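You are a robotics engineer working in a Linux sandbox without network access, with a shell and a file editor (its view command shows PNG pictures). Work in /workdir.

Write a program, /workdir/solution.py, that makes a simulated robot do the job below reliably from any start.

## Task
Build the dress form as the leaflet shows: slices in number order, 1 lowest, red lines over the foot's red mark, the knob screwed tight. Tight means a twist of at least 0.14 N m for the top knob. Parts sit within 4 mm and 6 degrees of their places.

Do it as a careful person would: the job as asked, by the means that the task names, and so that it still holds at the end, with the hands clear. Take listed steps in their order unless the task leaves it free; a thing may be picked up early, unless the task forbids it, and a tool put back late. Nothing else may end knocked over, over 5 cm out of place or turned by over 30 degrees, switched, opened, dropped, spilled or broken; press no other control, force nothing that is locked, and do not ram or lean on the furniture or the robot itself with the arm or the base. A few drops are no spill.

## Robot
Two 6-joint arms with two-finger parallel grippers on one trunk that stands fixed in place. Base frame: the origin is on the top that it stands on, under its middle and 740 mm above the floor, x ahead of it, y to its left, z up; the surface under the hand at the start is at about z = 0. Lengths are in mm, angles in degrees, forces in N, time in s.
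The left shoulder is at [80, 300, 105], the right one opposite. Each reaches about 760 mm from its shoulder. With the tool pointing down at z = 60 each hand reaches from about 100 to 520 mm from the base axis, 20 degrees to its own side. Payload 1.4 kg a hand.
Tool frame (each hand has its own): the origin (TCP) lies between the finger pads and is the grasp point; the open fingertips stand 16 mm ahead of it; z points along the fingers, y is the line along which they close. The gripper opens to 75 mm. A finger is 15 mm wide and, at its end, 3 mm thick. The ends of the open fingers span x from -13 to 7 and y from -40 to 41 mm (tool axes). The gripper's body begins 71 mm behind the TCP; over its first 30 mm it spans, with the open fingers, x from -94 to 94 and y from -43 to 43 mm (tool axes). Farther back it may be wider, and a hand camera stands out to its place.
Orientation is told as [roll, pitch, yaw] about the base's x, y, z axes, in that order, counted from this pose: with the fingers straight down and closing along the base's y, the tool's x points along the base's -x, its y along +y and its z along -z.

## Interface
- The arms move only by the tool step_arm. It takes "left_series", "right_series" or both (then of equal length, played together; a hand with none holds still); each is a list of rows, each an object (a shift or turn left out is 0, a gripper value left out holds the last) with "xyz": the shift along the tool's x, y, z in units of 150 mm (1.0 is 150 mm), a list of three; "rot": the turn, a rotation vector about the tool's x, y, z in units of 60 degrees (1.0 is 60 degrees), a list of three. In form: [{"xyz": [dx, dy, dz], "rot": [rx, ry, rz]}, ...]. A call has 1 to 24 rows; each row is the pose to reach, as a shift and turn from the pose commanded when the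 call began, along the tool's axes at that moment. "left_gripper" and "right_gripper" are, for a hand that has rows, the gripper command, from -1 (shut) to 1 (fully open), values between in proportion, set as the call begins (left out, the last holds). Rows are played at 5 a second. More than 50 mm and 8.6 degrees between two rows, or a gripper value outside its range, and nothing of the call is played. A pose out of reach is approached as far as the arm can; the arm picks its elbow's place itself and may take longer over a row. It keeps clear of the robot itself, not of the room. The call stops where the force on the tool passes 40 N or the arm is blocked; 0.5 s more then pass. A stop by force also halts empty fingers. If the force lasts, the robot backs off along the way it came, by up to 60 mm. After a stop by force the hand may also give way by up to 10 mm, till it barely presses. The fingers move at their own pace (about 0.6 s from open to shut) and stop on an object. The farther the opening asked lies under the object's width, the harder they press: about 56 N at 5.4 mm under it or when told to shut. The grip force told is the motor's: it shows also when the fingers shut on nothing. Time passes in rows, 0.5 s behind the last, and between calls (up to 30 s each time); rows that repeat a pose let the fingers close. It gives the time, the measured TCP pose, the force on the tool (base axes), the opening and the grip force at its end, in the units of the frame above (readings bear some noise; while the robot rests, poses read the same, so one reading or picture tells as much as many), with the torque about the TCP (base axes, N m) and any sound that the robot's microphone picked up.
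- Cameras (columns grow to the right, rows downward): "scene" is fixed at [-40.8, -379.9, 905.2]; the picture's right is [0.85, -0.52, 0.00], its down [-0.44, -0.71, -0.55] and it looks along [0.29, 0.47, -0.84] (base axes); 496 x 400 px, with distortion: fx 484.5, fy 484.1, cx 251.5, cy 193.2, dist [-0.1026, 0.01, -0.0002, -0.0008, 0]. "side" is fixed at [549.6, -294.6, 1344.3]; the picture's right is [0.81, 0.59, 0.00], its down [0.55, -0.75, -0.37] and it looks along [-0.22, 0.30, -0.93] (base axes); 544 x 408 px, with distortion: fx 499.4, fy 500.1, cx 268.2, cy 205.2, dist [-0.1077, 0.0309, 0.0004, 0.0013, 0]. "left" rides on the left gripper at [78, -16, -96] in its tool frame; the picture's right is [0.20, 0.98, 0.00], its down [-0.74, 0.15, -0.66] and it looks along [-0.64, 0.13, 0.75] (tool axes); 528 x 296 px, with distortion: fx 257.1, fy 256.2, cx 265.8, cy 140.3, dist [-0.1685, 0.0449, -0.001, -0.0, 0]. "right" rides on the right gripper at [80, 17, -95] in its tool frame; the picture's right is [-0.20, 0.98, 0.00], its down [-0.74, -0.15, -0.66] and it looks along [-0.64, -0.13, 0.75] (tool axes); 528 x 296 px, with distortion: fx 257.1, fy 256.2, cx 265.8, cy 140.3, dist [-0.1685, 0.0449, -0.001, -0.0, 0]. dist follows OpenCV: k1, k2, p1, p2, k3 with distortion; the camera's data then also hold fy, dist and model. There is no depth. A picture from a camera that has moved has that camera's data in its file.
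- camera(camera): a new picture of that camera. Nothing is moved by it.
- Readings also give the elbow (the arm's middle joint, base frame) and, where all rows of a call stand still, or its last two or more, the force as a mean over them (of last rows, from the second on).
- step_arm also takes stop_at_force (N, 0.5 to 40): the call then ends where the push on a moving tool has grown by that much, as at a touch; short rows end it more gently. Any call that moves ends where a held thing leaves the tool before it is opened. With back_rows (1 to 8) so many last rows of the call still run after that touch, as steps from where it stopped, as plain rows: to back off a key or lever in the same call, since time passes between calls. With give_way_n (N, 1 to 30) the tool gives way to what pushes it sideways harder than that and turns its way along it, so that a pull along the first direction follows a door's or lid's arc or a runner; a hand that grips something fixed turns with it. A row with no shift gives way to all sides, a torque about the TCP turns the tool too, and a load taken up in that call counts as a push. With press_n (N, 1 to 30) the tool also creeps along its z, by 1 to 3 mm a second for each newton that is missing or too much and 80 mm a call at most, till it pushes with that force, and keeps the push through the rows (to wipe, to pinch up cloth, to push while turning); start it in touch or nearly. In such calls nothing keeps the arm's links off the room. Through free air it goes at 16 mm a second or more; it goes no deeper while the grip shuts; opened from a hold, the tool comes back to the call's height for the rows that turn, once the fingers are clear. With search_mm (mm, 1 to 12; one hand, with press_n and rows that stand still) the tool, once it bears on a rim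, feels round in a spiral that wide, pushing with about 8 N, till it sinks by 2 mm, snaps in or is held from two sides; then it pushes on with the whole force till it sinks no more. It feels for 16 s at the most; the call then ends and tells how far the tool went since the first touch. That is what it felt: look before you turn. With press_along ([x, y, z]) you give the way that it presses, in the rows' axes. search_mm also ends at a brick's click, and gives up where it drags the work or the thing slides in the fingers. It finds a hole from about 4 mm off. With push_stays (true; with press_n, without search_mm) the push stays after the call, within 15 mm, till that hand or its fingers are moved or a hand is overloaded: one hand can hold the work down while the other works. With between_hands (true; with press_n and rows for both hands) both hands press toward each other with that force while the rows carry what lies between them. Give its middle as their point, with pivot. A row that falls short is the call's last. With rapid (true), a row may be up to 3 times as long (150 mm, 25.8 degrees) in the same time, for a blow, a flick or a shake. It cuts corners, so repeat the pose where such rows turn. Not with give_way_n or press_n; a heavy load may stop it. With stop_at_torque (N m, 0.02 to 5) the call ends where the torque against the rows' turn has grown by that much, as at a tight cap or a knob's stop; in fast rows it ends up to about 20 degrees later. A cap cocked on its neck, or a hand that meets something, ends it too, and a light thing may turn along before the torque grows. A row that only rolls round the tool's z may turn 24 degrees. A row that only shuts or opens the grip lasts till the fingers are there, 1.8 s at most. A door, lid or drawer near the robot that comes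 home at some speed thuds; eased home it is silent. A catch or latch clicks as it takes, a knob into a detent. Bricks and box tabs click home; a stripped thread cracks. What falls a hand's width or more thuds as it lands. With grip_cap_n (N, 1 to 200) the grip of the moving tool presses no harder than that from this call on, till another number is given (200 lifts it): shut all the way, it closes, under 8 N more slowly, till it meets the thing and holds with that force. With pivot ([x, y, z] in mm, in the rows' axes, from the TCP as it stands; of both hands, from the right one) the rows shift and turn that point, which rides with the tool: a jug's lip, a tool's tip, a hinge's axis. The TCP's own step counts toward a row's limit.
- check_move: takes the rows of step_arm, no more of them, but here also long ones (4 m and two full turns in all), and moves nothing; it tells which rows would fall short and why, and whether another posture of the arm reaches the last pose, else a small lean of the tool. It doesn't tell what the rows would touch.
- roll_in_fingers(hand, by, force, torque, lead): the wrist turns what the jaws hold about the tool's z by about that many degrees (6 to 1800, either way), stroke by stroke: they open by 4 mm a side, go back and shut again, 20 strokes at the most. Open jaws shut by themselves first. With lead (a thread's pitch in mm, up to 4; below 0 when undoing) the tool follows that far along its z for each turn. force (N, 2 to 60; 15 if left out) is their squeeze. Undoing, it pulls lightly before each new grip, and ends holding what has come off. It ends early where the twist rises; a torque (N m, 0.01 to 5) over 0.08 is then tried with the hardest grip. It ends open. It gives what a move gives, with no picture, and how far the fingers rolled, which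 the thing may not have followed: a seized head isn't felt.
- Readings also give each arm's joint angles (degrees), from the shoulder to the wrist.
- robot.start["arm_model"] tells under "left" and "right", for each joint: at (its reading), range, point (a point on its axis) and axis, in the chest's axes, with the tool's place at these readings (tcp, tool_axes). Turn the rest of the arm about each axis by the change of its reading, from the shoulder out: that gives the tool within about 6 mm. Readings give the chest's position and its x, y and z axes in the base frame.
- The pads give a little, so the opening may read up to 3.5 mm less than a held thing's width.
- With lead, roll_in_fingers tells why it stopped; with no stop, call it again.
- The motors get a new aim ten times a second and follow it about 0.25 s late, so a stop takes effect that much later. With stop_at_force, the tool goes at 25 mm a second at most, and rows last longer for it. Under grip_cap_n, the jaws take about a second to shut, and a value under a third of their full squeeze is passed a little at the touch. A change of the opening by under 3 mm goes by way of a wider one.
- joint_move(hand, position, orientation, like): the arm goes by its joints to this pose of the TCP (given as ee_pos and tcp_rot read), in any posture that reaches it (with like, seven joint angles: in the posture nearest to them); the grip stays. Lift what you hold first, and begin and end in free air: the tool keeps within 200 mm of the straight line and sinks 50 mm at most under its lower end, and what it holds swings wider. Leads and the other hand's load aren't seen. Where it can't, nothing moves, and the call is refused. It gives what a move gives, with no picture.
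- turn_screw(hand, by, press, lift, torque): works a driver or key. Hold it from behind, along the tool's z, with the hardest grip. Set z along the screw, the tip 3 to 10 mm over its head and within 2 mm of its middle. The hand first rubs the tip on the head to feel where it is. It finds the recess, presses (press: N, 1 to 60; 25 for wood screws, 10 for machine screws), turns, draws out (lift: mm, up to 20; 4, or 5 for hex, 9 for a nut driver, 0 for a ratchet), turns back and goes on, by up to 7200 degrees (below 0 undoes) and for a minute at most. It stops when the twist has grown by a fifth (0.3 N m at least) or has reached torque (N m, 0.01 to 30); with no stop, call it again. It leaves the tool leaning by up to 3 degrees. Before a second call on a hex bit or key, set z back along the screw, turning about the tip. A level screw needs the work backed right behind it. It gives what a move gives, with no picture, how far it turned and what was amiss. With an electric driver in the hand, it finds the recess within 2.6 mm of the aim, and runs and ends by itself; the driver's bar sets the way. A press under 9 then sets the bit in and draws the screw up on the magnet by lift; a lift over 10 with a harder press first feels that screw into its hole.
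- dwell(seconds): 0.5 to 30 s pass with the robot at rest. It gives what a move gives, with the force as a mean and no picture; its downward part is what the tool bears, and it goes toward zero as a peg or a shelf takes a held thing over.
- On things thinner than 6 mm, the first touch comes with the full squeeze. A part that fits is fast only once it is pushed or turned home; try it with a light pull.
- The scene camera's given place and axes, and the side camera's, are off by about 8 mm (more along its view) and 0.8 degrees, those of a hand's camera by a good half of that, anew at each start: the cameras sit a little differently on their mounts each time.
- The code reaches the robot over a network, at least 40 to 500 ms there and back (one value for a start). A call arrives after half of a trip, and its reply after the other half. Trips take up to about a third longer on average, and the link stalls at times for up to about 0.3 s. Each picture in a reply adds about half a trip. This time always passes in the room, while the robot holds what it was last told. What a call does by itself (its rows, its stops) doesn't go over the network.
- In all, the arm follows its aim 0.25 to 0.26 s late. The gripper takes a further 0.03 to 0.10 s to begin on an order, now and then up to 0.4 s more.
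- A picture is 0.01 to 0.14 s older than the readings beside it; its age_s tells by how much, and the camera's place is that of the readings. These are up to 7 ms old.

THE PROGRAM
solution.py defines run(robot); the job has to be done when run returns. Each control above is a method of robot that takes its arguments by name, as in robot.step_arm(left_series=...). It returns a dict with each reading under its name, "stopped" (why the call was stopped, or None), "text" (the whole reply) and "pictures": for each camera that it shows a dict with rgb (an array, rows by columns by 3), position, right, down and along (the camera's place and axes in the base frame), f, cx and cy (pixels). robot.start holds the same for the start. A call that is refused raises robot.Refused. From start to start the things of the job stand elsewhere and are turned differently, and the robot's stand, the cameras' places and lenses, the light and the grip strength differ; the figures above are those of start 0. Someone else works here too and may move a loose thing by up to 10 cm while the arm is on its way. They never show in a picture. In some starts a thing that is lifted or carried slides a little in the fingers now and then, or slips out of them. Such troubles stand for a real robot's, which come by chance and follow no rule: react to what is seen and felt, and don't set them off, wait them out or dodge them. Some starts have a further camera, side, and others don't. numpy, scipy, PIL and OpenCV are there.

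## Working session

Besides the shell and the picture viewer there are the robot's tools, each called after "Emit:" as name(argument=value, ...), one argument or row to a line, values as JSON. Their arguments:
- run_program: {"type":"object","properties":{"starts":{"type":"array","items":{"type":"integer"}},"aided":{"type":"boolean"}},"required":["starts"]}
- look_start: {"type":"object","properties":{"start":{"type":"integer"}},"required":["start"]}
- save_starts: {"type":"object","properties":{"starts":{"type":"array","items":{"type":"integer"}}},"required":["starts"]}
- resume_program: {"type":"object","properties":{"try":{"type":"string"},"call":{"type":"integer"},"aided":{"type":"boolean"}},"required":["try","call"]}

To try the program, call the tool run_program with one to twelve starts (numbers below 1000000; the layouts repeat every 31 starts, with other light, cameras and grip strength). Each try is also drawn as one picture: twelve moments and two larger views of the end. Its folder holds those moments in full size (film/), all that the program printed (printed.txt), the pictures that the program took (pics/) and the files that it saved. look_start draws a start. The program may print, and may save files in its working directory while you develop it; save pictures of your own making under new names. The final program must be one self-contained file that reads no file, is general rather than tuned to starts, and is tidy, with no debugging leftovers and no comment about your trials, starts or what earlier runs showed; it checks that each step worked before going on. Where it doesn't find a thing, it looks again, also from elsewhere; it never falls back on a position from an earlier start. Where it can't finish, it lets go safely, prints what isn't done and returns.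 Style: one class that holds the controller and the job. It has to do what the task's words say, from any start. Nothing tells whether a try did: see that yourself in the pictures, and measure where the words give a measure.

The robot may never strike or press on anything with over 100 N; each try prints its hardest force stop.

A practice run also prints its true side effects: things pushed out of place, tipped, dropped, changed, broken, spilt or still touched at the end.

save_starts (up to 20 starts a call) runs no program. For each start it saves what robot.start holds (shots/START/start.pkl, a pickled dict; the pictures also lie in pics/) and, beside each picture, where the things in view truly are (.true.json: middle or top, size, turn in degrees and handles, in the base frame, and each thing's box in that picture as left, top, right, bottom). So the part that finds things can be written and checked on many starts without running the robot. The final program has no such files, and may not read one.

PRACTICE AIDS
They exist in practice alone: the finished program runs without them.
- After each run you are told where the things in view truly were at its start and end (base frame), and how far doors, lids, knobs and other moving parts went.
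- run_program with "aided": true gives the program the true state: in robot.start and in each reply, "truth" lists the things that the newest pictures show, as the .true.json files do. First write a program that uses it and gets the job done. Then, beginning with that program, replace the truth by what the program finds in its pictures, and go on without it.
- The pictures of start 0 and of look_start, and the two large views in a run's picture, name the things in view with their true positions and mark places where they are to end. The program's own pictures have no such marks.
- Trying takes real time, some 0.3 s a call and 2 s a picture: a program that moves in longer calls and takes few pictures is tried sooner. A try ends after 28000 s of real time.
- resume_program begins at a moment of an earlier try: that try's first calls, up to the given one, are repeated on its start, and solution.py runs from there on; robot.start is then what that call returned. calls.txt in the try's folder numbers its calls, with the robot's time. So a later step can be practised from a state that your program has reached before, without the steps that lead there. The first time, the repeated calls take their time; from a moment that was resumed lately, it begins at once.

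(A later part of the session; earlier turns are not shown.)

```bash
cd /workdir && cat src/c_arm.py
```

```text
    # ---------------------------------------------------------------- kinematics

    @staticmethod
    def chain(hand, q):
        """Nominal TCP, tool axes, joint centres (shoulder to wrist) and wrist link axes at joint angles q."""
        side = SIDE[hand]
        plane = rot(2, -side * q[..., 0])
        shoulder = np.array([60, 300 * side, 105]) + apply(plane, [20, 0, 0])
        elbow = shoulder + apply(plane @ rot(1, q[..., 1]), [0, 0, 264])
        fourth = elbow + apply(plane @ rot(1, q[..., 1] + q[..., 2] - 90), [245, 0, 60])
        link = plane @ rot(1, q[..., 1] + q[..., 2] + q[..., 3] - 180)
        wrist = fourth + apply(link, [0, 0, -74])
        axes = link @ rot(0, side * (q[..., 4] - 90)) @ rot(2, side * q[..., 5]) @ FINGERS_DOWN
        return wrist + apply(axes, WRIST_TO_TCP), axes, (shoulder, elbow, fourth, wrist), link

    @staticmethod
    def nominal_joints(hand, point, axes):
        """Joint angles of the nominal arm for a pose; a pose too far away gets an elbow beyond its range."""
        side = SIDE[hand]
        wrist = point - apply(axes, WRIST_TO_TCP) - [60, 300 * side, 105]
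        plane = bearing(wrist)
        turn = rot(2, -plane) @ axes @ FINGERS_DOWN
        pitch = np.arctan2(turn[..., 0, 2], turn[..., 2, 2])
        out = length(wrist[..., :2]) - 20 + 74 * np.sin(pitch)
        up = wrist[..., 2] + 74 * np.cos(pitch)
        span = np.hypot(out, up)
        upper = np.arctan2(out, up) - np.arccos(np.clip((span ** 2 + 6071) / (528 * span), -1, 1))
        fore = np.degrees(np.arctan2(60, 245) - np.arctan2(up - 264 * np.cos(upper), out - 264 * np.sin(upper)))
        upper = np.degrees(upper)
        return np.stack([-side * plane, upper, wrap(fore - upper) + 90 - 90 * (span > 513),
                         wrap(np.degrees(pitch) - fore + 90),
                         90 + side * np.degrees(np.arcsin(np.clip(-turn[..., 1, 2], -1, 1))),
                         side * np.degrees(np.arctan2(turn[..., 1, 0], turn[..., 1, 1]))], -1)

    def gravity_load(self, hand, q):
        """Rough torque of the arm's own weight about each joint, in N m."""
        side = SIDE[hand]
        point, axes, (shoulder, elbow, fourth, wrist), link = self.chain(hand, q)
        masses = [(1.4, (shoulder + elbow) / 2), (1.0, (elbow + fourth) / 2), (0.45, fourth), (0.4, wrist),
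                  (0.9, point + apply(axes, [-35, 0, -90]))]
        joints = [(shoulder, link[..., 1], 0), (elbow, link[..., 1], 1), (fourth, link[..., 1], 3),
                  (wrist, side * link[..., 0], 4), (wrist, -side * axes[..., 2], 4)]
        loads = [np.zeros(q.shape[:-1])]
        for centre, axis, first in joints:
            lever = sum(mass * (place - centre) for mass, place in masses[first:])
            loads.append(9.81e-3 * (lever[..., 0] * axis[..., 1] - lever[..., 1] * axis[..., 0]))
        return np.stack(loads, -1)

    def joint_errors(self, hand, q, errors, way=0):
        load = self.gravity_load(hand, q)
        return (errors[..., :6] + errors[..., 18:24] * load + errors[..., 24:30] * way
                + errors[..., 30:36] * np.tanh(load / 0.1) + errors[..., 36:42])

    def true_chain(self, hand, q, errors=None, way=0):
        """Like chain, but where the arm truly is when its joints read q."""
        errors = self.errors(hand) if errors is None else errors
        point, axes, centres, link = self.chain(hand, q + self.joint_errors(hand, q, errors, way))
        base, lean = np.array([60, 300 * SIDE[hand], 0]), from_rotvec(errors[..., 15:18])
        point, *centres = [base + errors[..., 12:15] + apply(lean, p - base) for p in (point, *centres)]
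        return point, lean @ axes, centres, lean @ link

    def joints_for(self, hand, point, axes):
        """The joint readings at which the tool truly has this pose."""
        errors = self.errors(hand)
        base, lean = np.array([60, 300 * SIDE[hand], 0]), from_rotvec(errors[15:18])
        q = self.nominal_joints(hand, base + apply(lean.T, point - base - errors[12:15]), lean.T @ axes)
        return q - self.joint_errors(hand, q - errors[:6], errors)

    def joint_room(self, hand, q):
        """Degrees left to the nearest limit, of the readings or of the true angles."""
        true = q + self.joint_errors(hand, q, self.errors(hand))
        return np.minimum(np.minimum(q, true) - JOINT_LOW, JOINT_HIGH - np.maximum(q, true)).min(-1)

    def read_pose(self, hand):
        turn = Rotation.from_euler("xyz", self.reading[hand + "_tcp_rot"], degrees=True).as_matrix()
        return np.array(self.reading[hand + "_ee_pos"], float), turn @ FINGERS_DOWN

    def joints(self, hand):
        """The joint readings, worked out from the finer pose reading unless the arm is in another posture."""
        told = np.delete(self.reading[hand + "_joint angles"], 2)
        q = self.nominal_joints(hand, *self.read_pose(hand))
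        return q if np.abs(q - told).max() < 2 else told

    def pose(self, hand):
        return self.true_chain(hand, self.joints(hand), way=self.way[hand])[:2]

    def opening(self, hand):
        return self.reading[hand + "_grip_width"]

    # ---------------------------------------------------------------- clearance and routes

    def balls(self, hand, q, opening, load=None):
        """Centres and radii of balls round the arm: fingers and load first, then hand, wrist and links."""
        point, axes, (shoulder, elbow, fourth, wrist), link = self.true_chain(hand, q)
        finger = FINGER_BALLS + [0, opening / 2, 0, 0]
        local = [finger, finger * [1, -1, 1, 1], CAMERA_BALLS * [1, SIDE[hand], 1, 1], BODY_BALLS]
        local = np.vstack(local if load is None else [load] + local)
        links = [(wrist + apply(link, [55, 0, 0]), 40), (fourth + apply(link, [55, 0, -30]), 38), (fourth, 48)]
        links += [(elbow + (fourth - elbow) * part, 42) for part in (0.8, 0.6, 0.4, 0.2)]
        links += [(shoulder + (elbow - shoulder) * part, 60 if part == 1 else 42) for part in (1, 0.8, 0.6, 0.4, 0.2)]
        centres = np.concatenate([point[..., None, :] + local[:, :3] @ inverse(axes),
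                                  np.stack([centre for centre, _ in links], -2)], -2)
        return centres, np.concatenate([local[:, 3], [radius for _, radius in links]])

    def clearance(self, hand, q, opening, load=None, skip=(), low=False, other_at=None):
        """Least gap between the arm and all else. With low, fingertips and load may come down to the table."""
        centres, radii = self.balls(hand, q, opening, load)
        tips = np.arange(len(radii)) < 2 * len(FINGER_BALLS) + (0 if load is None else len(load))
        gap = centres[..., 2] - radii + 100 * (low & tips)
        posts = self.posts(skip)
        across = np.maximum(post_gaps(centres, posts), 0)
        above = np.maximum(centres[..., None, 2] - posts[:, 3], 0)
        to_posts = np.hypot(across, above) - radii[:, None]
        to_posts[..., -9:, :len(BASE_POSTS)] = np.inf
        gap = np.minimum(gap, to_posts.min(-1))
        cells = np.moveaxis((centres - ROOM_CORNER) / ROOM_CELL, -1, 0)
        gap = np.minimum(gap, ndimage.map_coordinates(self.room, cells, order=1, mode="nearest") - radii)
        other = self.other(hand)
        far, far_radii = self.balls(other, self.joints(other) if other_at is None else other_at, FULL_OPEN)
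        big = far_radii > 18
        to_other = (length(centres[..., None, :] - far[big]) - far_radii[big]).min(-1) - radii - 25
        to_self = (length(centres[..., :-9, None, :] - centres[..., None, -5:, :]) - radii[-5:]).min(-1) - radii[:-9]
        # The wrist has to stay out in front of the base's axis, where the posture is unique.
        wrist = self.chain(hand, q)[2][3] - [60, 300 * SIDE[hand], 0]
        out = apply(rot(2, SIDE[hand] * q[..., 0]), wrist)[..., 0]
        return np.min([gap.min(-1), to_other.min(-1), to_self.min(-1) - 5, out - 40, 8 * self.slack(hand, q)], 0)

    def slack(self, hand, q, sag=0):
        """How much farther the tool, sagging so far, may be from its command before the arm counts as blocked."""
        return MOST_ASTRAY - length(self.true_chain(hand, q)[0] - np.multiply.outer(sag, UP) - self.chain(hand, q)[0])

    def margin(self, hand, points, axes, opening, skip=()):
        """The least room, in mm or half degrees, along paths of poses (the last axis), the other arm parked."""
        q = self.joints_for(hand, points, axes)
        margin = np.array(2 * self.joint_room(hand, q).min(-1) - 2)
        within = margin > -2
        reached, batch = q[within], 250 // q.shape[-2]
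        gaps = [self.clearance(hand, reached[first:first + batch], opening, None, skip, True, PARKED).min(-1)
                for first in range(0, len(reached), batch)]
        margin[within] = np.minimum(margin[within], np.concatenate(gaps + [[]]))
        for snag in self.snags[hand]:
            near = length((q - snag) * JOINT_LEVERS).min(-1)
            margin = np.minimum(margin, near / 5) - 8 * np.exp(-(near / 50) ** 2)
        return margin - 100 * ~within

    def route(self, hand, goal, opening, load=None):
        """Joint-space corners of a free way to the goal, found by two random trees; None if there is none."""
        start = self.joints(hand)
        gaps = self.clearance(hand, np.array([start, goal]), opening, load)

        def apart(a, b):
            return length((b - a) * JOINT_LEVERS)

        def free(a, b, ample=22):
            path = np.linspace(a, b, int(apart(a, b) / 12) + 2)
            wanted = np.minimum(gaps[0] + 0.15 * apart(path, start), gaps[1] + 0.15 * apart(path, goal)) - 2
            return bool((self.clearance(hand, path, opening, load) > np.minimum(wanted, ample)).all())

        def taut(corners):
            for _ in range(60):
                k = self.random.integers(len(corners) - 2) + 1
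                before, corner, after = corners[k - 1:k + 2]
                if free(before, after) and len(corners) > 3:
                    del corners[k]
                    continue
                shares = self.random.random() * self.random.integers(2, size=6)
                nearer = corner + shares * ((before + after) / 2 - corner)
                if free(before, nearer, 30) and free(nearer, after, 30):
                    corners[k] = nearer
            return corners[1:]

        if free(start, goal):
            return [goal]
        trees = [[[start]], [[goal]]]
        for attempt in range(1500):
            grown, met = trees[attempt % 2], trees[1 - attempt % 2]
            aim = start + (goal - start) * self.random.random() + self.random.normal(0, [20, 25, 25, 30, 25, 30])
            aim = np.clip(aim, JOINT_LOW + 12, JOINT_HIGH - 12)
            branch = min(grown, key=lambda way: apart(way[-1], aim))
            aim = branch[-1] + (aim - branch[-1]) * min(1, 250 / apart(branch[-1], aim))
            if not free(branch[-1], aim):
                continue
            grown.append(branch + [aim])
            partner = min(met, key=lambda way: apart(way[-1], aim))
            if free(aim, partner[-1]):
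                return taut((grown[-1] + partner[::-1])[::1 - 2 * (attempt % 2)])
        return None

    # ---------------------------------------------------------------- moving

    def note(self, reply):
        """Takes in a reply's readings and keeps track of the way that each joint last turned."""
        before = {hand: self.joints(hand) for hand in SIDE}
        self.reading.update(reply)
        for hand in SIDE:
            self.way[hand] = np.clip(self.way[hand] + (self.joints(hand) - before[hand]) / 0.12, -1, 1)
        return reply

    def play(self, hand, path, opening=None, **options):
        """Commands joint readings, one a row. Tells whether the arm got to the end without a stop."""
        path = np.atleast_2d(path)
        for first in range(0, len(path), 24):
            part = path[first:first + 24]
            here, here_axes = self.chain(hand, self.aim[hand])[:2]
            points, axes = self.chain(hand, part)[:2]
            rows = [{"xyz": (shift / 150).tolist(), "rot": (turn / 60).tolist()}
                    for shift, turn in zip((points - here) @ here_axes, to_rotvec(here_axes.T @ axes))]
            grip = {} if opening is None else {hand + "_gripper": float(np.clip(opening / 37.5 - 1, -1, 1))}
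            reply = self.note(self.robot.step_arm(**{hand + "_series": rows}, **grip, **options))
            if reply["stopped"] or any("out of reach" in key for key in reply):
                self.aim[hand] = self.joints(hand)
                self.aim_lost.add(hand)
                if "left the tool" not in str(reply["stopped"]):
                    self.snags[hand].append(self.aim[hand])
                return False
            self.aim[hand] = part[-1]
            if len(part) > 1:
                last_step = part[-1] - part[-2]
                self.way[hand] = np.where(np.abs(last_step) > 0.3, np.sign(last_step), self.way[hand])
        return True

    def rows_between(self, hand, start, goal, stride):
        """Joint readings from start to goal, the tool moving by at most stride and 7 degrees a row."""
        fine = np.linspace(start, goal, 30)
        points, axes = self.chain(hand, fine)[:2]
        turns = length(to_rotvec(inverse(axes[:-1]) @ axes[1:]))
        shifts = length(np.diff(points, axis=0))
        count = max(29 * shifts.max() / stride, 29 * turns.max() / 7, np.abs(goal - start).max() / 10)
        return np.linspace(start, goal, int(count) + 2)[1:]

    def travel(self, hand, goal, opening=None):
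        """Goes to joint readings through free air."""
        for _ in range(3):
            load = self.load_balls(hand)
            corners = self.route(hand, goal, max(self.opening(hand), opening or 0), load)
            if corners and self.follow(hand, corners, 42 if load is None else 30, opening):
                if hand in self.aim_lost:
                    self.renew_aim(hand)
                return
            if self.pose(hand)[0][2] < 300:
                self.rise(hand, self.pose(hand)[0][2] + 30)
        raise Trouble(f"the {hand} arm found no free way")

    def follow(self, hand, corners, stride, opening=None):
        """Commands straight lines between joint readings, however far the arm trails. Tells whether it got through."""
        corners = [self.aim[hand], *corners]
        arrived = self.play(hand, np.vstack([self.rows_between(hand, a, b, stride)
                                             for a, b in zip(corners, corners[1:])]), opening)
        self.feel_load(hand)
        return arrived

    def trace(self, hand, points, axes, stride):
        """Commands the same motion as that through these poses, from where the tool was last sent."""
        path = self.joints_for(hand, points, axes)
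        if not self.follow(hand, path[1:] + self.aim[hand] - path[0], stride):
            raise Trouble(f"the {hand} arm was stopped")

    def renew_aim(self, hand):
        """After a stop the commanded pose is known only roughly; a joint move sets it outright."""
        point, axes = self.chain(hand, self.aim[hand])[:2]
        angles = Rotation.from_matrix(axes @ FINGERS_DOWN).as_euler("xyz", degrees=True)
        with contextlib.suppress(self.robot.Refused):
            self.note(self.robot.joint_move(hand=hand, position=point.tolist(), orientation=angles.tolist(),
                                            like=list(self.reading[hand + "_joint angles"])))
            self.aim_lost.discard(hand)

    def slide(self, hand, point, axes=None, stride=15, lag=4):
        """Moves the tool along a straight line, the command leading it by its present lag, up to so many mm."""
        here, here_axes = self.pose(hand)
        turn = np.zeros(3) if axes is None else to_rotvec(here_axes.T @ axes)
        count = int(max(length(point - here) / stride, length(turn) / 5)) + 1
        parts = np.arange(count + 1)[:, None] / count
        path = self.joints_for(hand, here + parts * (point - here), here_axes @ from_rotvec(parts * turn))
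        path += self.joints(hand) - path[0]
        if self.joint_room(hand, path[1:]).min() < -1.5:
            raise Trouble(f"a pose is out of the {hand} arm's reach")
        (sent, read), (sent_axes, read_axes) = self.chain(hand, np.array([self.aim[hand], path[0]]))[:2]
        trailing = length(np.r_[sent - read, 1.5 * to_rotvec(sent_axes @ read_axes.T), 0.01])
        way = np.clip(self.way[hand] + (path[-1] - path[max(count - 3, 0)]) / 0.3, -1, 1)
        lead = (self.aim[hand] - path[0]) * min(1, lag / trailing) + 0.12 * (way - self.way[hand])
        if not self.follow(hand, np.vstack([path[1:], path[-1]]) + lead, 40):
            raise Trouble(f"the {hand} arm was stopped")

    def settle(self, hand, point, axes, within=0.7):
        """Corrects the pose until friction leaves no more than a small error."""
        for _ in range(4):
            here, here_axes = self.pose(hand)
            if length(point - here) < within and length(to_rotvec(here_axes.T @ axes)) < 0.8:
                break
            self.slide(hand, point, axes, lag=7)

    def grip(self, hand, opening, force=FULL_GRIP):
        """Sets the fingers, the arm at rest, and waits for them."""
        self.play(hand, [self.aim[hand]] * (4 if force == FULL_GRIP else 6), opening, grip_cap_n=force)

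    def rise(self, hand, height):
        """Lifts the tool straight up, tilting it outward no more than the arm needs."""
        here, axes = self.pose(hand)
        radial = rot(2, self.radial(hand, here))
        leans = radial @ rot(1, -np.arange(70.0)) @ radial.T @ axes
        path = [self.aim[hand]]
        for z in np.linspace(here[2], height, int((height - here[2]) / 12) + 2)[1:]:
            q = self.joints_for(hand, np.r_[here[:2], z], leans)
            goal = q[np.argmax(np.minimum(self.joint_room(hand, q), np.clip((z - here[2] - 30) / 10, 0.5, 10)))]
            path.extend(self.rows_between(hand, path[-1], goal, 30))
        self.play(hand, path[1:])
        self.feel_load(hand)

    def use(self, hand):
        """Gets the other arm out of this one's way."""
        if length(self.aim[self.other(hand)] - PARKED) > 3:
            self.travel(self.other(hand), PARKED)

    @staticmethod
    def radial(hand, point):
        return bearing(point[..., :2] - [60, 300 * SIDE[hand]])

    @staticmethod
    def other(hand):
        return "left" if hand == "right" else "right"
```

```bash
cd /workdir && cat src/d_see.py
```

```text
    # ---------------------------------------------------------------- the filter

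    def start_filter(self):
        """The state holds both arms' errors, then x, y and yaw of each thing."""
        count = len(ARM_ERRORS)
        self.slots = {hand: np.arange(count) + count * k for k, hand in enumerate(SIDE)}
        self.slots.update({name: np.arange(3) + 2 * count + 3 * k for k, name in enumerate(THINGS)})
        self.state = np.zeros(2 * count + 3 * len(THINGS))
        self.spread = np.eye(len(self.state))
        self.mount, self.posture = {}, {}
        for hand in SIDE:
            point, axes = self.read_pose(hand)
            place, turn = self.given_pose(self.reading["pictures"][hand])
            self.mount[hand] = (place - point) @ axes, axes.T @ turn
            self.posture[hand] = self.joints(hand)
            # The readings are about right near the rest pose, so the base's shift offsets the joints' there.
            q = self.nominal_joints(hand, np.array([400, 300 * SIDE[hand], 120]), FINGERS_DOWN)
            mix = np.diag(ARM_ERRORS)
            mix[12:15, :6] = (self.chain(hand, q)[0] - self.chain(hand, q + np.diag(ARM_ERRORS[:6]))[0]).T
            self.spread[np.ix_(self.slots[hand], self.slots[hand])] = mix @ mix.T

    def errors(self, hand):
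        return self.state[self.slots[hand]]

    def place(self, name):
        """Where a thing's base is, and its axes."""
        x, y, yaw = self.state[self.slots[name]]
        return np.array([x, y, 0]), rot(2, yaw)

    def put(self, name, place, doubt):
        """Gives a thing a new x, y and yaw, good to so many mm and degrees."""
        slots = self.slots[name]
        self.state[slots] = place
        self.spread[slots] = self.spread[:, slots] = 0
        self.spread[slots, slots] = np.square(doubt)
        self.known.add(name)

    def lose(self, name, near):
        """Notes that a thing has to be looked for, first round this point."""
        self.state[self.slots[name][:2]] = near[:2]
        self.known.discard(name)

    def unsettle(self, name, doubt):
        """Allows for a thing having shifted and turned by about so many mm and degrees."""
        self.spread[self.slots[name], self.slots[name]] += np.square(doubt)

    def fade(self, hand, q):
        """Forgets the errors that held only near the arm's last posture."""
        slots = self.slots[hand][-6:]
        kept = np.exp(-length(q - self.posture[hand]) / 40)
        self.posture[hand] = q
        self.state[slots] *= kept
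        self.spread[slots] *= kept
        self.spread[:, slots] *= kept
        self.spread[slots, slots] += (1 - kept ** 2) * ARM_ERRORS[-6:] ** 2

    def camera_mount(self, hand, errors=None):
        errors = self.errors(hand) if errors is None else errors
        place, turn = self.mount[hand]
        return place + errors[..., 6:9], from_rotvec(errors[..., 9:12]) @ turn

    def camera_pose(self, view, errors=None):
        point, axes = self.true_chain(view.hand, view.q, errors, view.way)[:2]
        place, turn = self.camera_mount(view.hand, errors)
        return point + apply(axes, place), axes @ turn

    def relative(self, view, name):
        """Pose of a thing or of the tool in the camera's frame, and how it changes with the state."""
        on_foot = name in ["tool", "rod"] + self.stacked
        slots = np.r_[self.slots[view.hand], self.slots["foot" if on_foot else name]]
        states = self.state[slots] + 1e-3 * np.eye(len(slots) + 1, len(slots), -1)
        if name == "tool":
            camera, turn = self.camera_mount(view.hand, states[:, :-3])
            points, axes = apply(inverse(turn), -camera), inverse(turn)
        else:
            height = ROD_TOP if name == "rod" else self.seat(name) if on_foot else 0
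            camera, turn = self.camera_pose(view, states[:, :-3])
            points = apply(inverse(turn), states[:, -3:] * [1, 1, 0] + height * UP - camera)
            axes = inverse(turn) @ rot(2, states[:, -1])
        jacobian = np.zeros((6, len(self.state)))
        jacobian[:, slots] = 1e3 * np.c_[points[1:] - points[0], to_rotvec(axes[1:] @ axes[0].T)].T
        return points[0], axes[0], jacobian

    def learn(self, jacobian, found, floor):
        """Kalman update with a fit's information; floor is the spread that no count of edges can beat."""
        shared = self.spread @ jacobian.T
        gain = shared @ np.linalg.inv(np.eye(6) + found.information @ (jacobian @ shared + floor))
        self.state += gain @ found.pull
        self.spread -= gain @ found.information @ shared.T
        self.spread = (self.spread + self.spread.T) / 2

    # ---------------------------------------------------------------- pictures

    @staticmethod
    def given_pose(picture):
        turn = Rotation.from_matrix(np.array([picture["right"], picture["down"], picture["along"]]).T)
        return np.array(picture["position"], float), turn.as_matrix()

    @staticmethod
    def project(view, points):
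        """Pixels of points in the camera's frame; those far out of sight land far outside the picture."""
        lens = view.picture
        k1, k2, p1, p2, k3 = lens["dist"]
        x, y = np.moveaxis(np.clip(points[..., :2] / np.maximum(points[..., 2:], 1), -2, 2), -1, 0)
        r = x * x + y * y
        bend = 1 + np.minimum(r, 2.2) * (k1 + np.minimum(r, 2.2) * (k2 + r * k3))
        return np.stack([lens["f"] * (x * bend + 2 * p1 * x * y + p2 * (r + 2 * x * x)) + lens["cx"],
                         lens["fy"] * (y * bend + p1 * (r + 2 * y * y) + 2 * p2 * x * y) + lens["cy"]], -1)

    @staticmethod
    def sample(image, pixels, outside=0):
        grid = pixels.reshape(-1, pixels.shape[-2], 2).astype(np.float32)
        values = cv2.remap(image, grid, None, cv2.INTER_LINEAR, borderValue=(outside,) * 4)
        return values.reshape(pixels.shape[:-1] + image.shape[2:])

    def look(self, hand):
        """A new picture of a hand's camera, with its edge directions and the depth of the hand in it."""
        picture = self.robot.camera(camera=hand)["pictures"][hand]
        place, turn = self.given_pose(picture)
        axes = turn @ self.mount[hand][1].T
        view = SimpleNamespace(hand=hand, picture=picture, way=self.way[hand].copy(), opening=self.opening(hand),
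                               q=self.nominal_joints(hand, place - axes @ self.mount[hand][0], axes),
                               light=picture["rgb"].astype(np.float32) / 255)
        tone = cv2.GaussianBlur(np.log(view.light + 0.08), (0, 0), 0.7)
        dy, dx = np.gradient(tone, axis=(0, 1))
        power = (dx * dx + dy * dy).mean(-1) + 0.018 ** 2
        view.directions = np.dstack([(dx * dx - dy * dy).mean(-1) / power, 2 * (dx * dy).mean(-1) / power,
                                     dx.mean(-1) / np.sqrt(power), dy.mean(-1) / np.sqrt(power)])
        view.hand_depth = np.full(power.shape, 1e4, np.float32)
        view.hand_depth[-62:, 85:450] = 1
        point, axes, _ = self.relative(view, "tool")
        self.draw(view, view.hand_depth, self.fingers(view.opening), point, axes)
        view.finger_depth, held = view.hand_depth.copy(), self.held[hand]
        if held:
            self.draw(view, view.hand_depth, self.shapes[held.name], held.point, held.axes)
        return view

    def fingers(self, opening):
        """Both fingers as one shape."""
        pair = [(self.shapes["finger", side], np.array([0, side * opening / 2, 0])) for side in (1, -1)]
        ends = np.array([1, 1, 0, 0])[:, None]
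        return SimpleNamespace(faces=np.concatenate([shape.faces + shift for shape, shift in pair]),
                               normals=np.concatenate([shape.normals for shape, _ in pair]),
                               edges=np.concatenate([shape.edges + ends * shift for shape, shift in pair]),
                               kinds=np.concatenate([shape.kinds for shape, _ in pair]))

    def draw(self, view, depth, shape, point, axes):
        """Enters a shape, posed in the camera's frame, in a depth map."""
        faces = point + shape.faces @ axes.T
        faces = faces[((shape.normals @ axes.T * faces[:, 0]).sum(-1) < 0) & (faces[..., 2].min(1) > 15)]
        far = faces[..., 2].max(1)
        corners = np.round(8 * self.project(view, faces)).astype(np.int32)
        layer = np.full_like(depth, 1e4)
        for face in np.argsort(-far):
            cv2.fillConvexPoly(layer, corners[face], float(far[face]), cv2.LINE_8, 3)
        return np.minimum(depth, layer, out=depth)

    def visible_edges(self, view, shape, point, axes, cover):
        """The edges in sight: pixel, direction across, weight, whether dark on that side, motion with the pose."""
        edges = shape.edges @ axes.T
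        facing = (edges[:, 2:] * (point + edges[:, :1])).sum(-1) < 0
        shown = (facing[:, 0] != facing[:, 1]) | (facing[:, 0] & (shape.kinds > 0))
        ends, marked = point + edges[shown, :2], shape.kinds[shown] == 2
        middle = ends.mean(1)
        pixels = self.project(view, middle)
        run = np.diff(self.project(view, ends), axis=1)[:, 0]
        own = cv2.dilate(self.draw(view, np.full_like(cover, 1e4), shape, point, axes), np.ones((3, 3)))
        depth = np.minimum(own, cv2.erode(cover, np.ones((5, 5)), borderValue=0))
        column, row = np.clip(np.round(pixels), 0, np.array(depth.shape[::-1]) - 1).astype(int).T
        seen = (depth[row, column] > middle[:, 2] - 1) & (middle[:, 2] > 30)
        steps = np.concatenate([np.broadcast_to(np.eye(3), (len(middle), 3, 3)),
                                np.radians(np.cross(np.eye(3), (middle - point)[:, None]))], 1)
        motion = (self.project(view, middle[:, None] + 0.01 * steps) - pixels[:, None]) / 0.01
        weight = np.minimum(length(run) / 3, 1.5)
        return SimpleNamespace(pixels=pixels[seen], across=unit(run[seen, ::-1] * [1, -1]), weight=weight[seen],
                               marked=marked[seen], motion=motion[seen], share=weight[seen].sum() / (weight.sum() + 1))

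    def agreement(self, view, edges, changes):
        """How well the picture's edges follow these after each change of pose, from about 0 to 1."""
        x, y = edges.across.T
        wanted = np.where(edges.marked, [0 * x, 0 * x, -x, -y], [x * x - y * y, 2 * x * y, 0 * x, 0 * x]) * edges.weight
        found = self.sample(view.directions, edges.pixels + np.tensordot(changes, edges.motion, (1, 1)))
        return found.reshape(len(changes), -1) @ wanted.T.ravel().astype(np.float32) / edges.weight.sum()

    def edge_offsets(self, view, edges, reach):
        """For each edge, how far across it the picture has one, and how clear that is."""
        steps = np.arange(-8, 8.1, 0.5)
        lines = edges.pixels[:, None] + steps[:, None] * edges.across[:, None]
        along = (edges.across[:, ::-1] * [1, -1])[:, None]
        light = sum(self.sample(view.light, lines + k * along) for k in (-1, 0, 1)) / 3
        slope = ndimage.gaussian_filter1d(light, 1.2, axis=1, order=1) * 2
        size = length(slope)
        contrast = size / (length(light) + 0.15)
        peak = (size >= np.roll(size, 1, 1)) & (size > np.roll(size, -1, 1)) & (np.abs(steps) < 7)
        peak &= ~edges.marked[:, None] | (slope.sum(-1) < 0)
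        clear = peak * contrast ** 2 / (contrast ** 2 + 0.025 ** 2)
        best = np.clip(np.argmax(clear * np.exp(-(steps / reach) ** 2 / 2), 1), 1, len(steps) - 2)
        rows = np.arange(len(best))
        before, top, after = (size[rows, best + k] for k in (-1, 0, 1))
        fine = np.clip((after - before) / (2 * (2 * top - before - after) + 1e-9), -0.5, 0.5)
        return steps[best] + fine / 2, clear[rows, best]

    def fit(self, view, shape, point, axes, spread, cover):
        """Moves a shape onto the picture's edges, from a pose with this spread. None if too little is in sight.

        The result has the pose, a score, and the picture's information and pull on a change of the given pose.
        """
        def edges_at(change):
            return self.visible_edges(view, shape, point + change[:3], from_rotvec(change[3:]) @ axes, cover)

        edges = edges_at(np.zeros(6))
        if edges.weight.sum() < 8:
            return None
        spread = spread + 1e-4 * np.eye(6)
        root, stiffness = np.linalg.cholesky(spread), np.linalg.inv(spread)
        tries = np.zeros((1, 6))
        for scale in (1.3, 0.4, 0.15):
            tries = np.vstack([tries, (tries[:, None] + scale * self.random.normal(size=(1, 500 // len(tries), 6)))
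                              .reshape(-1, 6)])
            tries = tries[np.argsort(0.004 * (tries ** 2).sum(-1) - self.agreement(view, edges, tries @ root.T))[:8]]
        change = root @ tries[0]
        for reach in (2.0, 1.3, 1.0):
            edges = edges_at(change)
            if edges.weight.sum() < 8:
                return None
            lever = apply(edges.motion, edges.across)
            offsets, clear = self.edge_offsets(view, edges, reach)
            offsets += lever @ change
            for _ in range(4):
                match = clear / (1 + ((offsets - lever @ change) / (0.6 * reach)) ** 2)
                weight = edges.weight * match / 0.6 ** 2
                information, pull = lever.T * weight @ lever, lever.T @ (weight * offsets)
                change = np.linalg.solve(information + stiffness, pull)
        return SimpleNamespace(point=point + change[:3], axes=from_rotvec(change[3:]) @ axes,
                               information=information, pull=pull, share=edges.share,
                               score=np.average(match, weights=edges.weight),
                               agreement=self.agreement(view, edges, np.zeros((1, 6)))[0])
```

```bash
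cd /workdir && cat src/e_find.py
```

```text
    # ---------------------------------------------------------------- finding things

    def observe(self, view, name):
        """Looks for a thing where it is believed to be and learns from it. Gives the fit, if it is in sight."""
        self.fade(view.hand, view.q)
        point, axes, jacobian = self.relative(view, name)
        if not (0.5 * length(point) < point[2] < 600 and length(self.project(view, point) - [264, 148]) < 290):
            return None
        if name == "rod":
            # Its shiny faces may vanish against the background, so they tell nothing sure about its yaw.
            jacobian[:, self.slots["foot"][2]] = 0
        floor = np.diag([0.15, 0.15, 0.2 + 0.004 * point[2], 0.7, 0.7, 0.7]) ** 2
        expected = jacobian @ self.spread @ jacobian.T + floor
        slack = np.diag([1, 1, 1, 0.3, 0.3, 0.3]) ** 2
        found = self.fit(view, self.shapes[name], point, axes, expected + slack, self.cover(view, name))
        on_table = name in self.known and name not in self.stacked
        if found is None or found.share < {"foot": 0.3, "rod": 0.06}.get(name, 0.55 if on_table else 0.12):
            return None
        change = np.linalg.solve(np.linalg.inv(expected) + found.information, found.pull)
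        surprise = np.sqrt(change @ np.linalg.solve(expected, change))
        found.good = found.score > 0.4 and found.agreement > 0.4 and surprise < 6
        if found.good:
            self.learn(jacobian, found, floor)
        return found

    def observe_fingers(self, view):
        """Learns from the fingers' outline how the camera sits on the hand."""
        point, axes, jacobian = self.relative(view, "tool")
        floor = np.diag([0.3, 0.3, 0.8, 0.5, 0.5, 0.5]) ** 2
        cover = np.full_like(view.hand_depth, 1e4)
        cover[-80:] = 1
        expected = jacobian @ self.spread @ jacobian.T + floor
        found = self.fit(view, self.fingers(view.opening), point, axes, expected, cover)
        if found and found.score > 0.5:
            self.learn(jacobian, found, floor)

    def cover(self, view, name):
        """Depth of what may hide a thing: the hand, its load, and the form as far as it is built."""
        depth = view.hand_depth.copy()
        for other in ["foot", "rod"] + self.stacked if "foot" in self.known else []:
            if other != name:
                self.draw(view, depth, self.shapes[other], *self.relative(view, other)[:2])
        return depth

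    def from_above(self, view, height, step):
        """A view laid out on a level plane, y growing with the row: colours, where they are valid, and the grid."""
        x, y = (np.arange(0, size, step, np.float32) + low for low, size in zip(ROOM_CORNER[:2], ROOM_SIZE))
        grid = np.dstack(np.broadcast_arrays(x, y[:, None], np.float32(height))).astype(np.float32)
        camera, turn = self.camera_pose(view)
        points = (grid - np.float32(camera)) @ np.float32(turn)
        pixels = self.project(view, points)
        free = np.float32(cv2.erode(view.hand_depth, np.ones((7, 7))) > 1e3)
        valid = (self.sample(free, pixels) > 0.99) & (length(points) < 2.6 * (camera[2] - height))
        colour = self.sample(view.light, pixels)
        colour[~valid] = np.median(view.light, (0, 1))
        return colour, valid, grid

    @staticmethod
    def peaks(response, count, apart):
        """Rows and columns of the highest local maxima."""
        row, column = np.nonzero((response == cv2.dilate(response, np.ones((apart, apart)))) & (response > 0))
        best = np.argsort(-response[row, column])[:count]
        return list(zip(row[best], column[best]))

    def spot_slices(self, view):
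        """The slices that a view shows, known by their marks: name, place, yaw and likeness."""
        colour, valid, grid = self.from_above(view, SLICE_HEIGHT, 1.5)
        detail = self.markings(colour)
        inner, outer = (cv2.GaussianBlur(colour[..., 0], (0, 0), size) for size in (1.7, 4))
        holes = (outer - inner) * outer
        spots = [(column + dx, row + dy) for row, column in self.peaks(holes * valid, 25, 5)
                 for dx in (-0.5, 0.0, 0.5) for dy in (-0.5, 0.0, 0.5)]
        if not spots:
            return []
        layers = cv2.split(detail)
        patches = np.array([np.dstack([cv2.getRectSubPix(layer, (65, 65), spot) for layer in layers]).ravel()
                            for spot in spots])
        patterns, weights = self.patterns
        likeness = patches @ patterns.T / np.sqrt(patches ** 2 @ weights.T + 1e-6)
        camera, turn = self.camera_pose(view)
        sightings = []
        while likeness.max() > 0.53:
            spot, pattern = np.unravel_index(np.argmax(likeness), likeness.shape)
            point = grid[0, 0] + np.r_[1.5 * np.array(spots[spot]), 0]
            sightings.append(SimpleNamespace(name=SLICES[pattern // 72], place=np.r_[point[:2], 5 * (pattern % 72)],
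                                             likeness=likeness.max(), view=view, ray=unit(point - camera) @ turn))
            likeness[length(np.array(spots) - spots[spot]) < 20] = 0
        return sightings

    def calibrate_roughly(self, views):
        """Fits the arms' errors and the slices' places to the rays along which the slices' holes were seen."""
        start, stiffness = self.state.copy(), np.linalg.inv(self.spread)
        for scales in ((60, 40, 25, 15, 10, 6), (10, 6, 4, 3)):
            sightings = [sighting for view in views for sighting in self.spot_slices(view)]
            for name in {sighting.name for sighting in sightings}:
                own = [sighting for sighting in sightings if sighting.name == name]
                places = np.array([sighting.place for sighting in own])
                likeness = np.array([sighting.likeness for sighting in own])
                support = (length(places[:, None, :2] - places[:, :2]) < 1.5 * scales[0]) @ likeness ** 6
                self.put(name, places[np.argmax(support + likeness / 100)], 0)
                stiffness[self.slots[name][:2], self.slots[name][:2]] = 1e-4
                stiffness[self.slots[name][2], self.slots[name][2]] = 1 / 4 ** 2
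                start[self.slots[name]] = self.state[self.slots[name]]
            for scale in scales:
                information, pull = stiffness.copy(), stiffness @ (start - self.state)
                for sighting in sightings:
                    point, axes, jacobian = self.relative(sighting.view, sighting.name)
                    rim = SLICE_HEIGHT * axes[:, 2]
                    across = np.eye(3) - np.outer(sighting.ray, sighting.ray)
                    lever = across @ (jacobian[:3] + np.radians(np.cross(jacobian[3:].T, rim)).T)
                    miss = -across @ (point + rim)
                    weight = 1 / (1 + (length(miss) / scale) ** 2) ** 2 / (0.7 * scale) ** 2
                    information += weight * lever.T @ lever
                    pull += weight * lever.T @ miss
                self.state += np.linalg.solve(information, pull)
        self.spread = np.linalg.inv(information)

    def overhead(self, views):
        """The median of the views, laid out just above the table at 3 mm a pixel; also where that is valid."""
        grid = self.from_above(views[0], 10, 3)[2]
        colours, valid = np.empty((len(views), *grid.shape), np.float32), np.empty((len(views), *grid.shape[:2]), bool)
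        for k, view in enumerate(views):
            colours[k], valid[k], _ = self.from_above(view, 10, 3)
        colours[~valid & valid.any(0)] = np.inf
        colours.sort(0)
        middle = np.maximum(valid.sum(0) - 1, 0) // 2
        return np.take_along_axis(colours, middle[None, ..., None], 0)[0], valid.any(0), grid

    @staticmethod
    def busyness(colour):
        """Near 0 where a view from above is as plain as the table, near 1 on outlines."""
        slope = np.square(np.gradient(np.log(colour + 0.08), axis=(0, 1))).sum((0, -1))
        return slope / (slope + 0.08 ** 2)

    def spot_turned(self, name, views):
        """Places, not far from the other things, where the views show a circle like the thing's upper rim."""
        radius, height = max(PROFILES[name], key=lambda corner: corner[0] + corner[1] / 4)
        directions = count = 0
        for view in views:
            colour, valid, grid = self.from_above(view, height, 2)
            dy, dx = np.gradient(np.log(colour + 0.08), axis=(0, 1))
            valid = ndimage.binary_erosion(valid)
            power = (dx * dx + dy * dy).mean(-1) + 0.02 ** 2
            directions = directions + np.array([dx * dx - dy * dy, 2 * dx * dy]).mean(-1) * valid / power
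            count = count + valid
        y, x = 2 * np.mgrid[-30:31, -30:31]
        ring, angle = np.exp(-((np.hypot(x, y) - radius) / 2) ** 2), 2 * np.arctan2(y, x)
        response = sum(cv2.filter2D(layer / (count + 0.3), -1, ring * wave)
                       for layer, wave in zip(directions, (np.cos(angle), np.sin(angle))))
        response[cKDTree(self.first_places).query(grid[..., :2])[0] > 260] = 0
        for other in self.known - set(self.stacked):
            response[length(grid[..., :2] - self.place(other)[0][:2]) < 0.8 * self.shapes[other].radius + 8] = 0
        return [np.r_[grid[spot][:2], 0] for spot in self.peaks(response, 8, 11)]

    def mark_yaw(self, place, views):
        """The foot's yaw, by the redness round its top."""
        yaws = np.arange(0, 360, 3)
        ring = np.r_[place[:2], 0] + rot(2, yaws) @ np.mean(FOOT_MARK, 0)
        redness = 0
        for view in views:
            camera, turn = self.camera_pose(view)
            colour = self.sample(view.light, self.project(view, (ring - camera) @ turn))
            redness = redness + np.maximum(colour[:, 0] - 1.7 * colour[:, 1], 0)
        return yaws[np.argmax(ndimage.gaussian_filter1d(redness, 3, mode="wrap"))]

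    def mistaken(self, name, views, middle):
        """Knob and neck are alike in size; tells whether the views show the other one's shade round a point."""
        shades = []
        for view in views:
            camera, turn = self.camera_pose(view)
            pixels = self.project(view, (middle - camera) @ turn + 8 * rot(2, np.arange(0, 360, 20))[..., 0])
            if (self.sample(view.hand_depth, pixels) > 1e3).all():
                green = view.light[..., 1]
                shades.append(np.median(self.sample(green, pixels)) / np.median(green[view.hand_depth > 1e3]))
        return bool(shades) and name == ("knob" if np.median(shades) > 0.58 else "neck")

    def try_place(self, name, place, views):
        """How well the views bear out that a thing is at a place; the filter is left as it was."""
        saved = self.state.copy(), self.spread.copy(), dict(self.posture), set(self.known)
        self.put(name, place, [4, 4, 5])
        scores = []
        for view in sorted(views, key=lambda view: length(self.relative(view, name)[0])):
            found = self.observe(view, name)
            if found:
                scores.append(found.score * found.agreement * (1 if found.good else 0.5))
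            if len(scores) == 5 or (len(scores) == 3 and max(scores) < 0.15):
                break
        place = self.state[self.slots[name]]
        self.state, self.spread, self.posture, self.known = saved
        return sum(scores) / (len(scores) + 0.3) * (not self.mistaken(name, views, np.r_[place[:2], 14])), place

    def find(self, name, views, share=0.0):
        """Searches the views for a thing, which must score this share of what it first did. Tells if it was found."""
        self.known.discard(name)
        if name in SLICES:
            places = [seen.place for view in views for seen in self.spot_slices(view) if seen.name == name]
        else:
            places = self.spot_turned(name, views)
        if name == "foot":
            places = [np.r_[place[:2], self.mark_yaw(place, views)] for place in places]
        trials = [self.try_place(name, place, views) for place in places]
        score, place = max(trials, key=lambda trial: trial[0], default=(0, None))
        if score < max(0.25, share * self.first_scores.get(name, 0)):
            return False
        if not share:
            self.first_scores[name] = score
        self.put(name, place, [2, 2, 4])
        for view in views:
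            self.observe(view, name)
        return True

    def spot_strays(self, name, views):
        """Points on the table where the views show something of a part's size that no known thing explains."""
        colour, valid = map(self.to_cells, self.overhead(views)[:2])
        tone, cells = np.log(colour + 0.08), self.cells() + ROOM_CELL / 2
        free = (valid > 0.9) & (self.table > 5) & (post_gaps(cells, self.posts()).min(-1) > 4)
        odd = 0
        for _ in range(3):
            plain = np.dstack([free * (1 - odd) + 1e-6] * 3)
            table = cv2.GaussianBlur(tone * plain, (0, 0), 6) / cv2.GaussianBlur(plain, (0, 0), 6)
            odd = 1 - 1 / (1 + (length(tone - table) / 0.3) ** 4)
        odd = cv2.GaussianBlur(np.float32(free * odd), (0, 0), 0.5 * self.shapes[name].radius / ROOM_CELL)
        return [cells[peak] for peak in self.peaks(odd, 6, 7) if odd[peak] > 0.1]

    @staticmethod
    def cells():
        return ROOM_CORNER[:2] + ROOM_CELL * np.dstack(np.indices(ROOM_SIZE[:2] // ROOM_CELL))

    @staticmethod
    def to_cells(image):
        """A view from above, averaged over the room's cells."""
        size = tuple(ROOM_SIZE[1::-1] // ROOM_CELL)
        return cv2.resize(np.float32(image).swapaxes(0, 1), size, interpolation=cv2.INTER_AREA)

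    def match_lie(self, name, views, lie, doubt):
        """The best of many random changes of a part's middle and axes, by the edges in all views."""
        shape = self.shapes[name]
        changes = doubt * self.random.normal(size=(800, 6)) * self.random.random((800, 1)) ** 0.3
        changes[0] = 0
        arm = shape.height / 2 * lie.axes[:, 2]
        at_base = changes - np.c_[np.cross(np.radians(changes[:, 3:]), arm), 0 * changes[:, 3:]]
        scores, weight = np.zeros(len(changes)), 30
        for view in views:
            camera, turn = self.camera_pose(view)
            edges = self.visible_edges(view, shape, (lie.middle - arm - camera) @ turn, turn.T @ lie.axes, view.cover)
            if edges.share > 0.2:
                scores += edges.weight.sum() * self.agreement(view, edges, at_base @ np.kron(np.eye(2), turn))
                weight += edges.weight.sum()
        # The knob's ends are easily mixed up, but on its side it always rests with its tip down.
        rise = (from_rotvec(changes[:, 3:]) @ lie.axes[:, 2])[:, 2]
        scores[(name == "knob") & (rise > -0.07) & (rise < 0.8)] = 0
        best = changes[np.argmax(scores)]
        return SimpleNamespace(middle=lie.middle + best[:3], axes=from_rotvec(best[3:]) @ lie.axes,
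                               score=scores.max() / weight, evidence=scores.max() - 0.25 * weight)

    def make_out(self, name, views, near):
        """How a part lies near a point, on whichever side and maybe on top of another: middle, axes and score."""
        def remoteness(view):
            camera, turn = self.camera_pose(view)
            point, view.cover = (middle - camera) @ turn, self.cover(view, name)
            return length(point) + 1000 * (self.sample(view.cover, self.project(view, point[None]))[0] < point[2] - 30)

        middle = np.r_[near[:2], 14]
        views = sorted(views, key=remoteness)[:4]
        lies = [SimpleNamespace(middle=middle, axes=rot(2, yaw) @ rot(1, pitch))
                for yaw in range(0, 360, 20) for pitch in (0, 180 if name in SLICES else 95)]
        doubt = np.array([9, 9, 8, 10, 10, 8]) * (1.0 if name in SLICES else 0.7)
        for scale, kept in ((1, 36), (0.7, 24), (0.5, 14), (0.35, 10), (0.2, 6), (0.12, 4), (0.07, 2)):
            lies = sorted((self.match_lie(name, views, lie, scale * doubt) for lie in lies[:kept]),
                          key=lambda lie: -lie.evidence)
        best = lies[0]
        if best.middle[2] + (self.corners(name) @ best.axes[2]).min() < -6 or self.mistaken(name, views, best.middle):
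            best.score = best.evidence = 0
        return best

    def corners(self, name):
        """The corners of a part's faces, from its middle."""
        return self.shapes[name].faces[:, 0] - self.shapes[name].height / 2 * UP

    def likely_spots(self, name, views):
        """Where a lost part may be, by these views: first if it stands as it should, then in any way at all."""
        if self.find(name, views, 0.65):
            yield self.place(name)[0]
        self.known.discard(name)
        sightings = [seen for view in views for seen in self.spot_slices(view)]
        spots = [seen.place[:2] for seen in sorted(sightings, key=lambda seen: -seen.likeness) if seen.name == name][:2]
        spots += [spot for spot in self.spot_strays(name, views) if not any(
            seen.name != name and seen.likeness > 0.62 and length(seen.place[:2] - spot) < 20 for seen in sightings)]
        lies = sorted((self.make_out(name, views, spot) for spot in spots), key=lambda lie: -lie.evidence)
        yield from [lie.middle for lie in lies[:3] if lie.score > 0.3]

    def tall_points(self, views):
        """Points on whatever stands up from the table, from features that two views share."""
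        features = []
        for view in views:
            lens = view.picture
            keys, looks = cv2.SIFT_create(800).detectAndCompute(lens["rgb"], np.uint8(view.hand_depth > 1e3))
            if len(keys) > 10:
                matrix = np.array([[lens["f"], 0, lens["cx"]], [0, lens["fy"], lens["cy"]], [0, 0, 1]])
                flat = cv2.undistortPoints(cv2.KeyPoint_convert(keys), matrix, np.array(lens["dist"]))[:, 0]
                camera, turn = self.camera_pose(view)
                features.append((camera, unit(np.c_[flat, np.ones(len(flat))]) @ turn.T, unit(looks)))
        points = [np.zeros((0, 3))]
        for (camera, rays, looks), (camera2, rays2, looks2) in itertools.combinations(features, 2):
            unlike = 1 - looks @ looks2.T
            best, second = np.partition(unlike, 1, 1)[:, :2].T
            rays2 = rays2[unlike.argmin(1)]
            normal = np.cross(rays, rays2)
            depth = (np.cross(camera2 - camera, rays2) * normal).sum(-1) / (length(normal) ** 2 + 1e-9)
            met = (best < 0.5 * second) & (np.abs(unit(normal) @ (camera2 - camera)) < 2) & (length(normal) > 0.15)
            points.append((camera + depth[:, None] * rays)[met & (depth > 100)])
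        points = np.vstack(points)
        points = points[(points[:, 2] > 30) & (points[:, 2] < 290)]
        return points[cKDTree(points).query_ball_point(points, 30, return_length=True) > 3]

    def map_room(self, views):
        """Maps the free table, and the distance of every point from what else is there."""
        colour, valid, grid = self.overhead(views)
        things = self.posts()[len(ROBOT_POSTS):]
        beside = np.array([post_gaps(row, things).min(-1) for row in grid])
        colour = cv2.medianBlur(colour, 5)
        ratio = np.log((colour + 0.08) / (np.median(colour[(beside > 12) & (beside < 30)], 0) + 0.08))
        table = ((self.busyness(colour) < 0.6) & valid & (np.abs(ratio.mean(-1) + 0.2) < 0.47)
                 & (np.ptp(ratio, axis=-1) < 0.18) | (beside < 12))
        disc = np.hypot(*np.mgrid[-6:7, -6:7]) < 6.5
        regions = ndimage.label(ndimage.binary_erosion(table, disc))[0]
        table = ndimage.binary_dilation(np.isin(regions, regions[beside < 0]) & (regions > 0), disc)
        blobs = ndimage.label(~table)[0]
        table |= (np.bincount(blobs.ravel()) < 200)[blobs]
        self.table = self.to_cells(3 * ndimage.distance_transform_edt(table))
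        points = self.tall_points(views)
        points = points[length(np.abs(points[:, :2]) - [60, 300]) > 160]
        cells = np.clip((points[:, :2] - ROOM_CORNER[:2]) // ROOM_CELL, 0, np.array(self.table.shape) - 1).astype(int)
        heights = np.full(self.table.shape, 45.0)
        np.maximum.at(heights, tuple(cells.T), points[:, 2])
        crowded = ndimage.uniform_filter(np.float32(heights > 60), 7) > 0.15
        taken = (self.table < 2) | crowded & (heights > 60)
        self.set_room(np.where(taken, ndimage.maximum_filter(heights, (3, 7)), -100))

    def set_room(self, heights):
        free = np.arange(0, ROOM_SIZE[2], ROOM_CELL) > heights[..., None]
        self.room = ROOM_CELL * (ndimage.distance_transform_edt(free) - 0.5)

    def posts(self, skip=()):
        """Upright cylinders round the arms' bases, the camera pole and the things: x, y, radius, height."""
        posts, in_hand = list(ROBOT_POSTS), {held.name for held in self.held.values() if held}
        for name in sorted(self.known.union(self.stacked) - set(skip) - in_hand):
            stacked = name in self.stacked
            if stacked and "foot" in skip:
                continue
            shape, (point, axes) = self.shapes[name], self.place("foot" if stacked else name)
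            top, width = shape.height + (self.seat(name) if stacked else 0), np.abs(shape.faces[..., 1]).max()
            if name == "foot":
                posts += [(*point[:2], shape.radius, 16), (*point[:2], 20, top), (*point[:2], 7, ROD_TOP)]
            else:
                posts += [(*(point + end * (shape.radius - width) * axes[:, 0])[:2], width + 1, top)
                          for end in ((-1, 0, 1) if name in SLICES else (0,))]
        return np.array(posts)

    def seat(self, name=None):
        """The height at which a part, or else the next one, sits on the rod."""
        below = self.stacked if name is None else PARTS[:PARTS.index(name)]
        return sum(self.shapes[part].height for part in ["foot"] + below)
```

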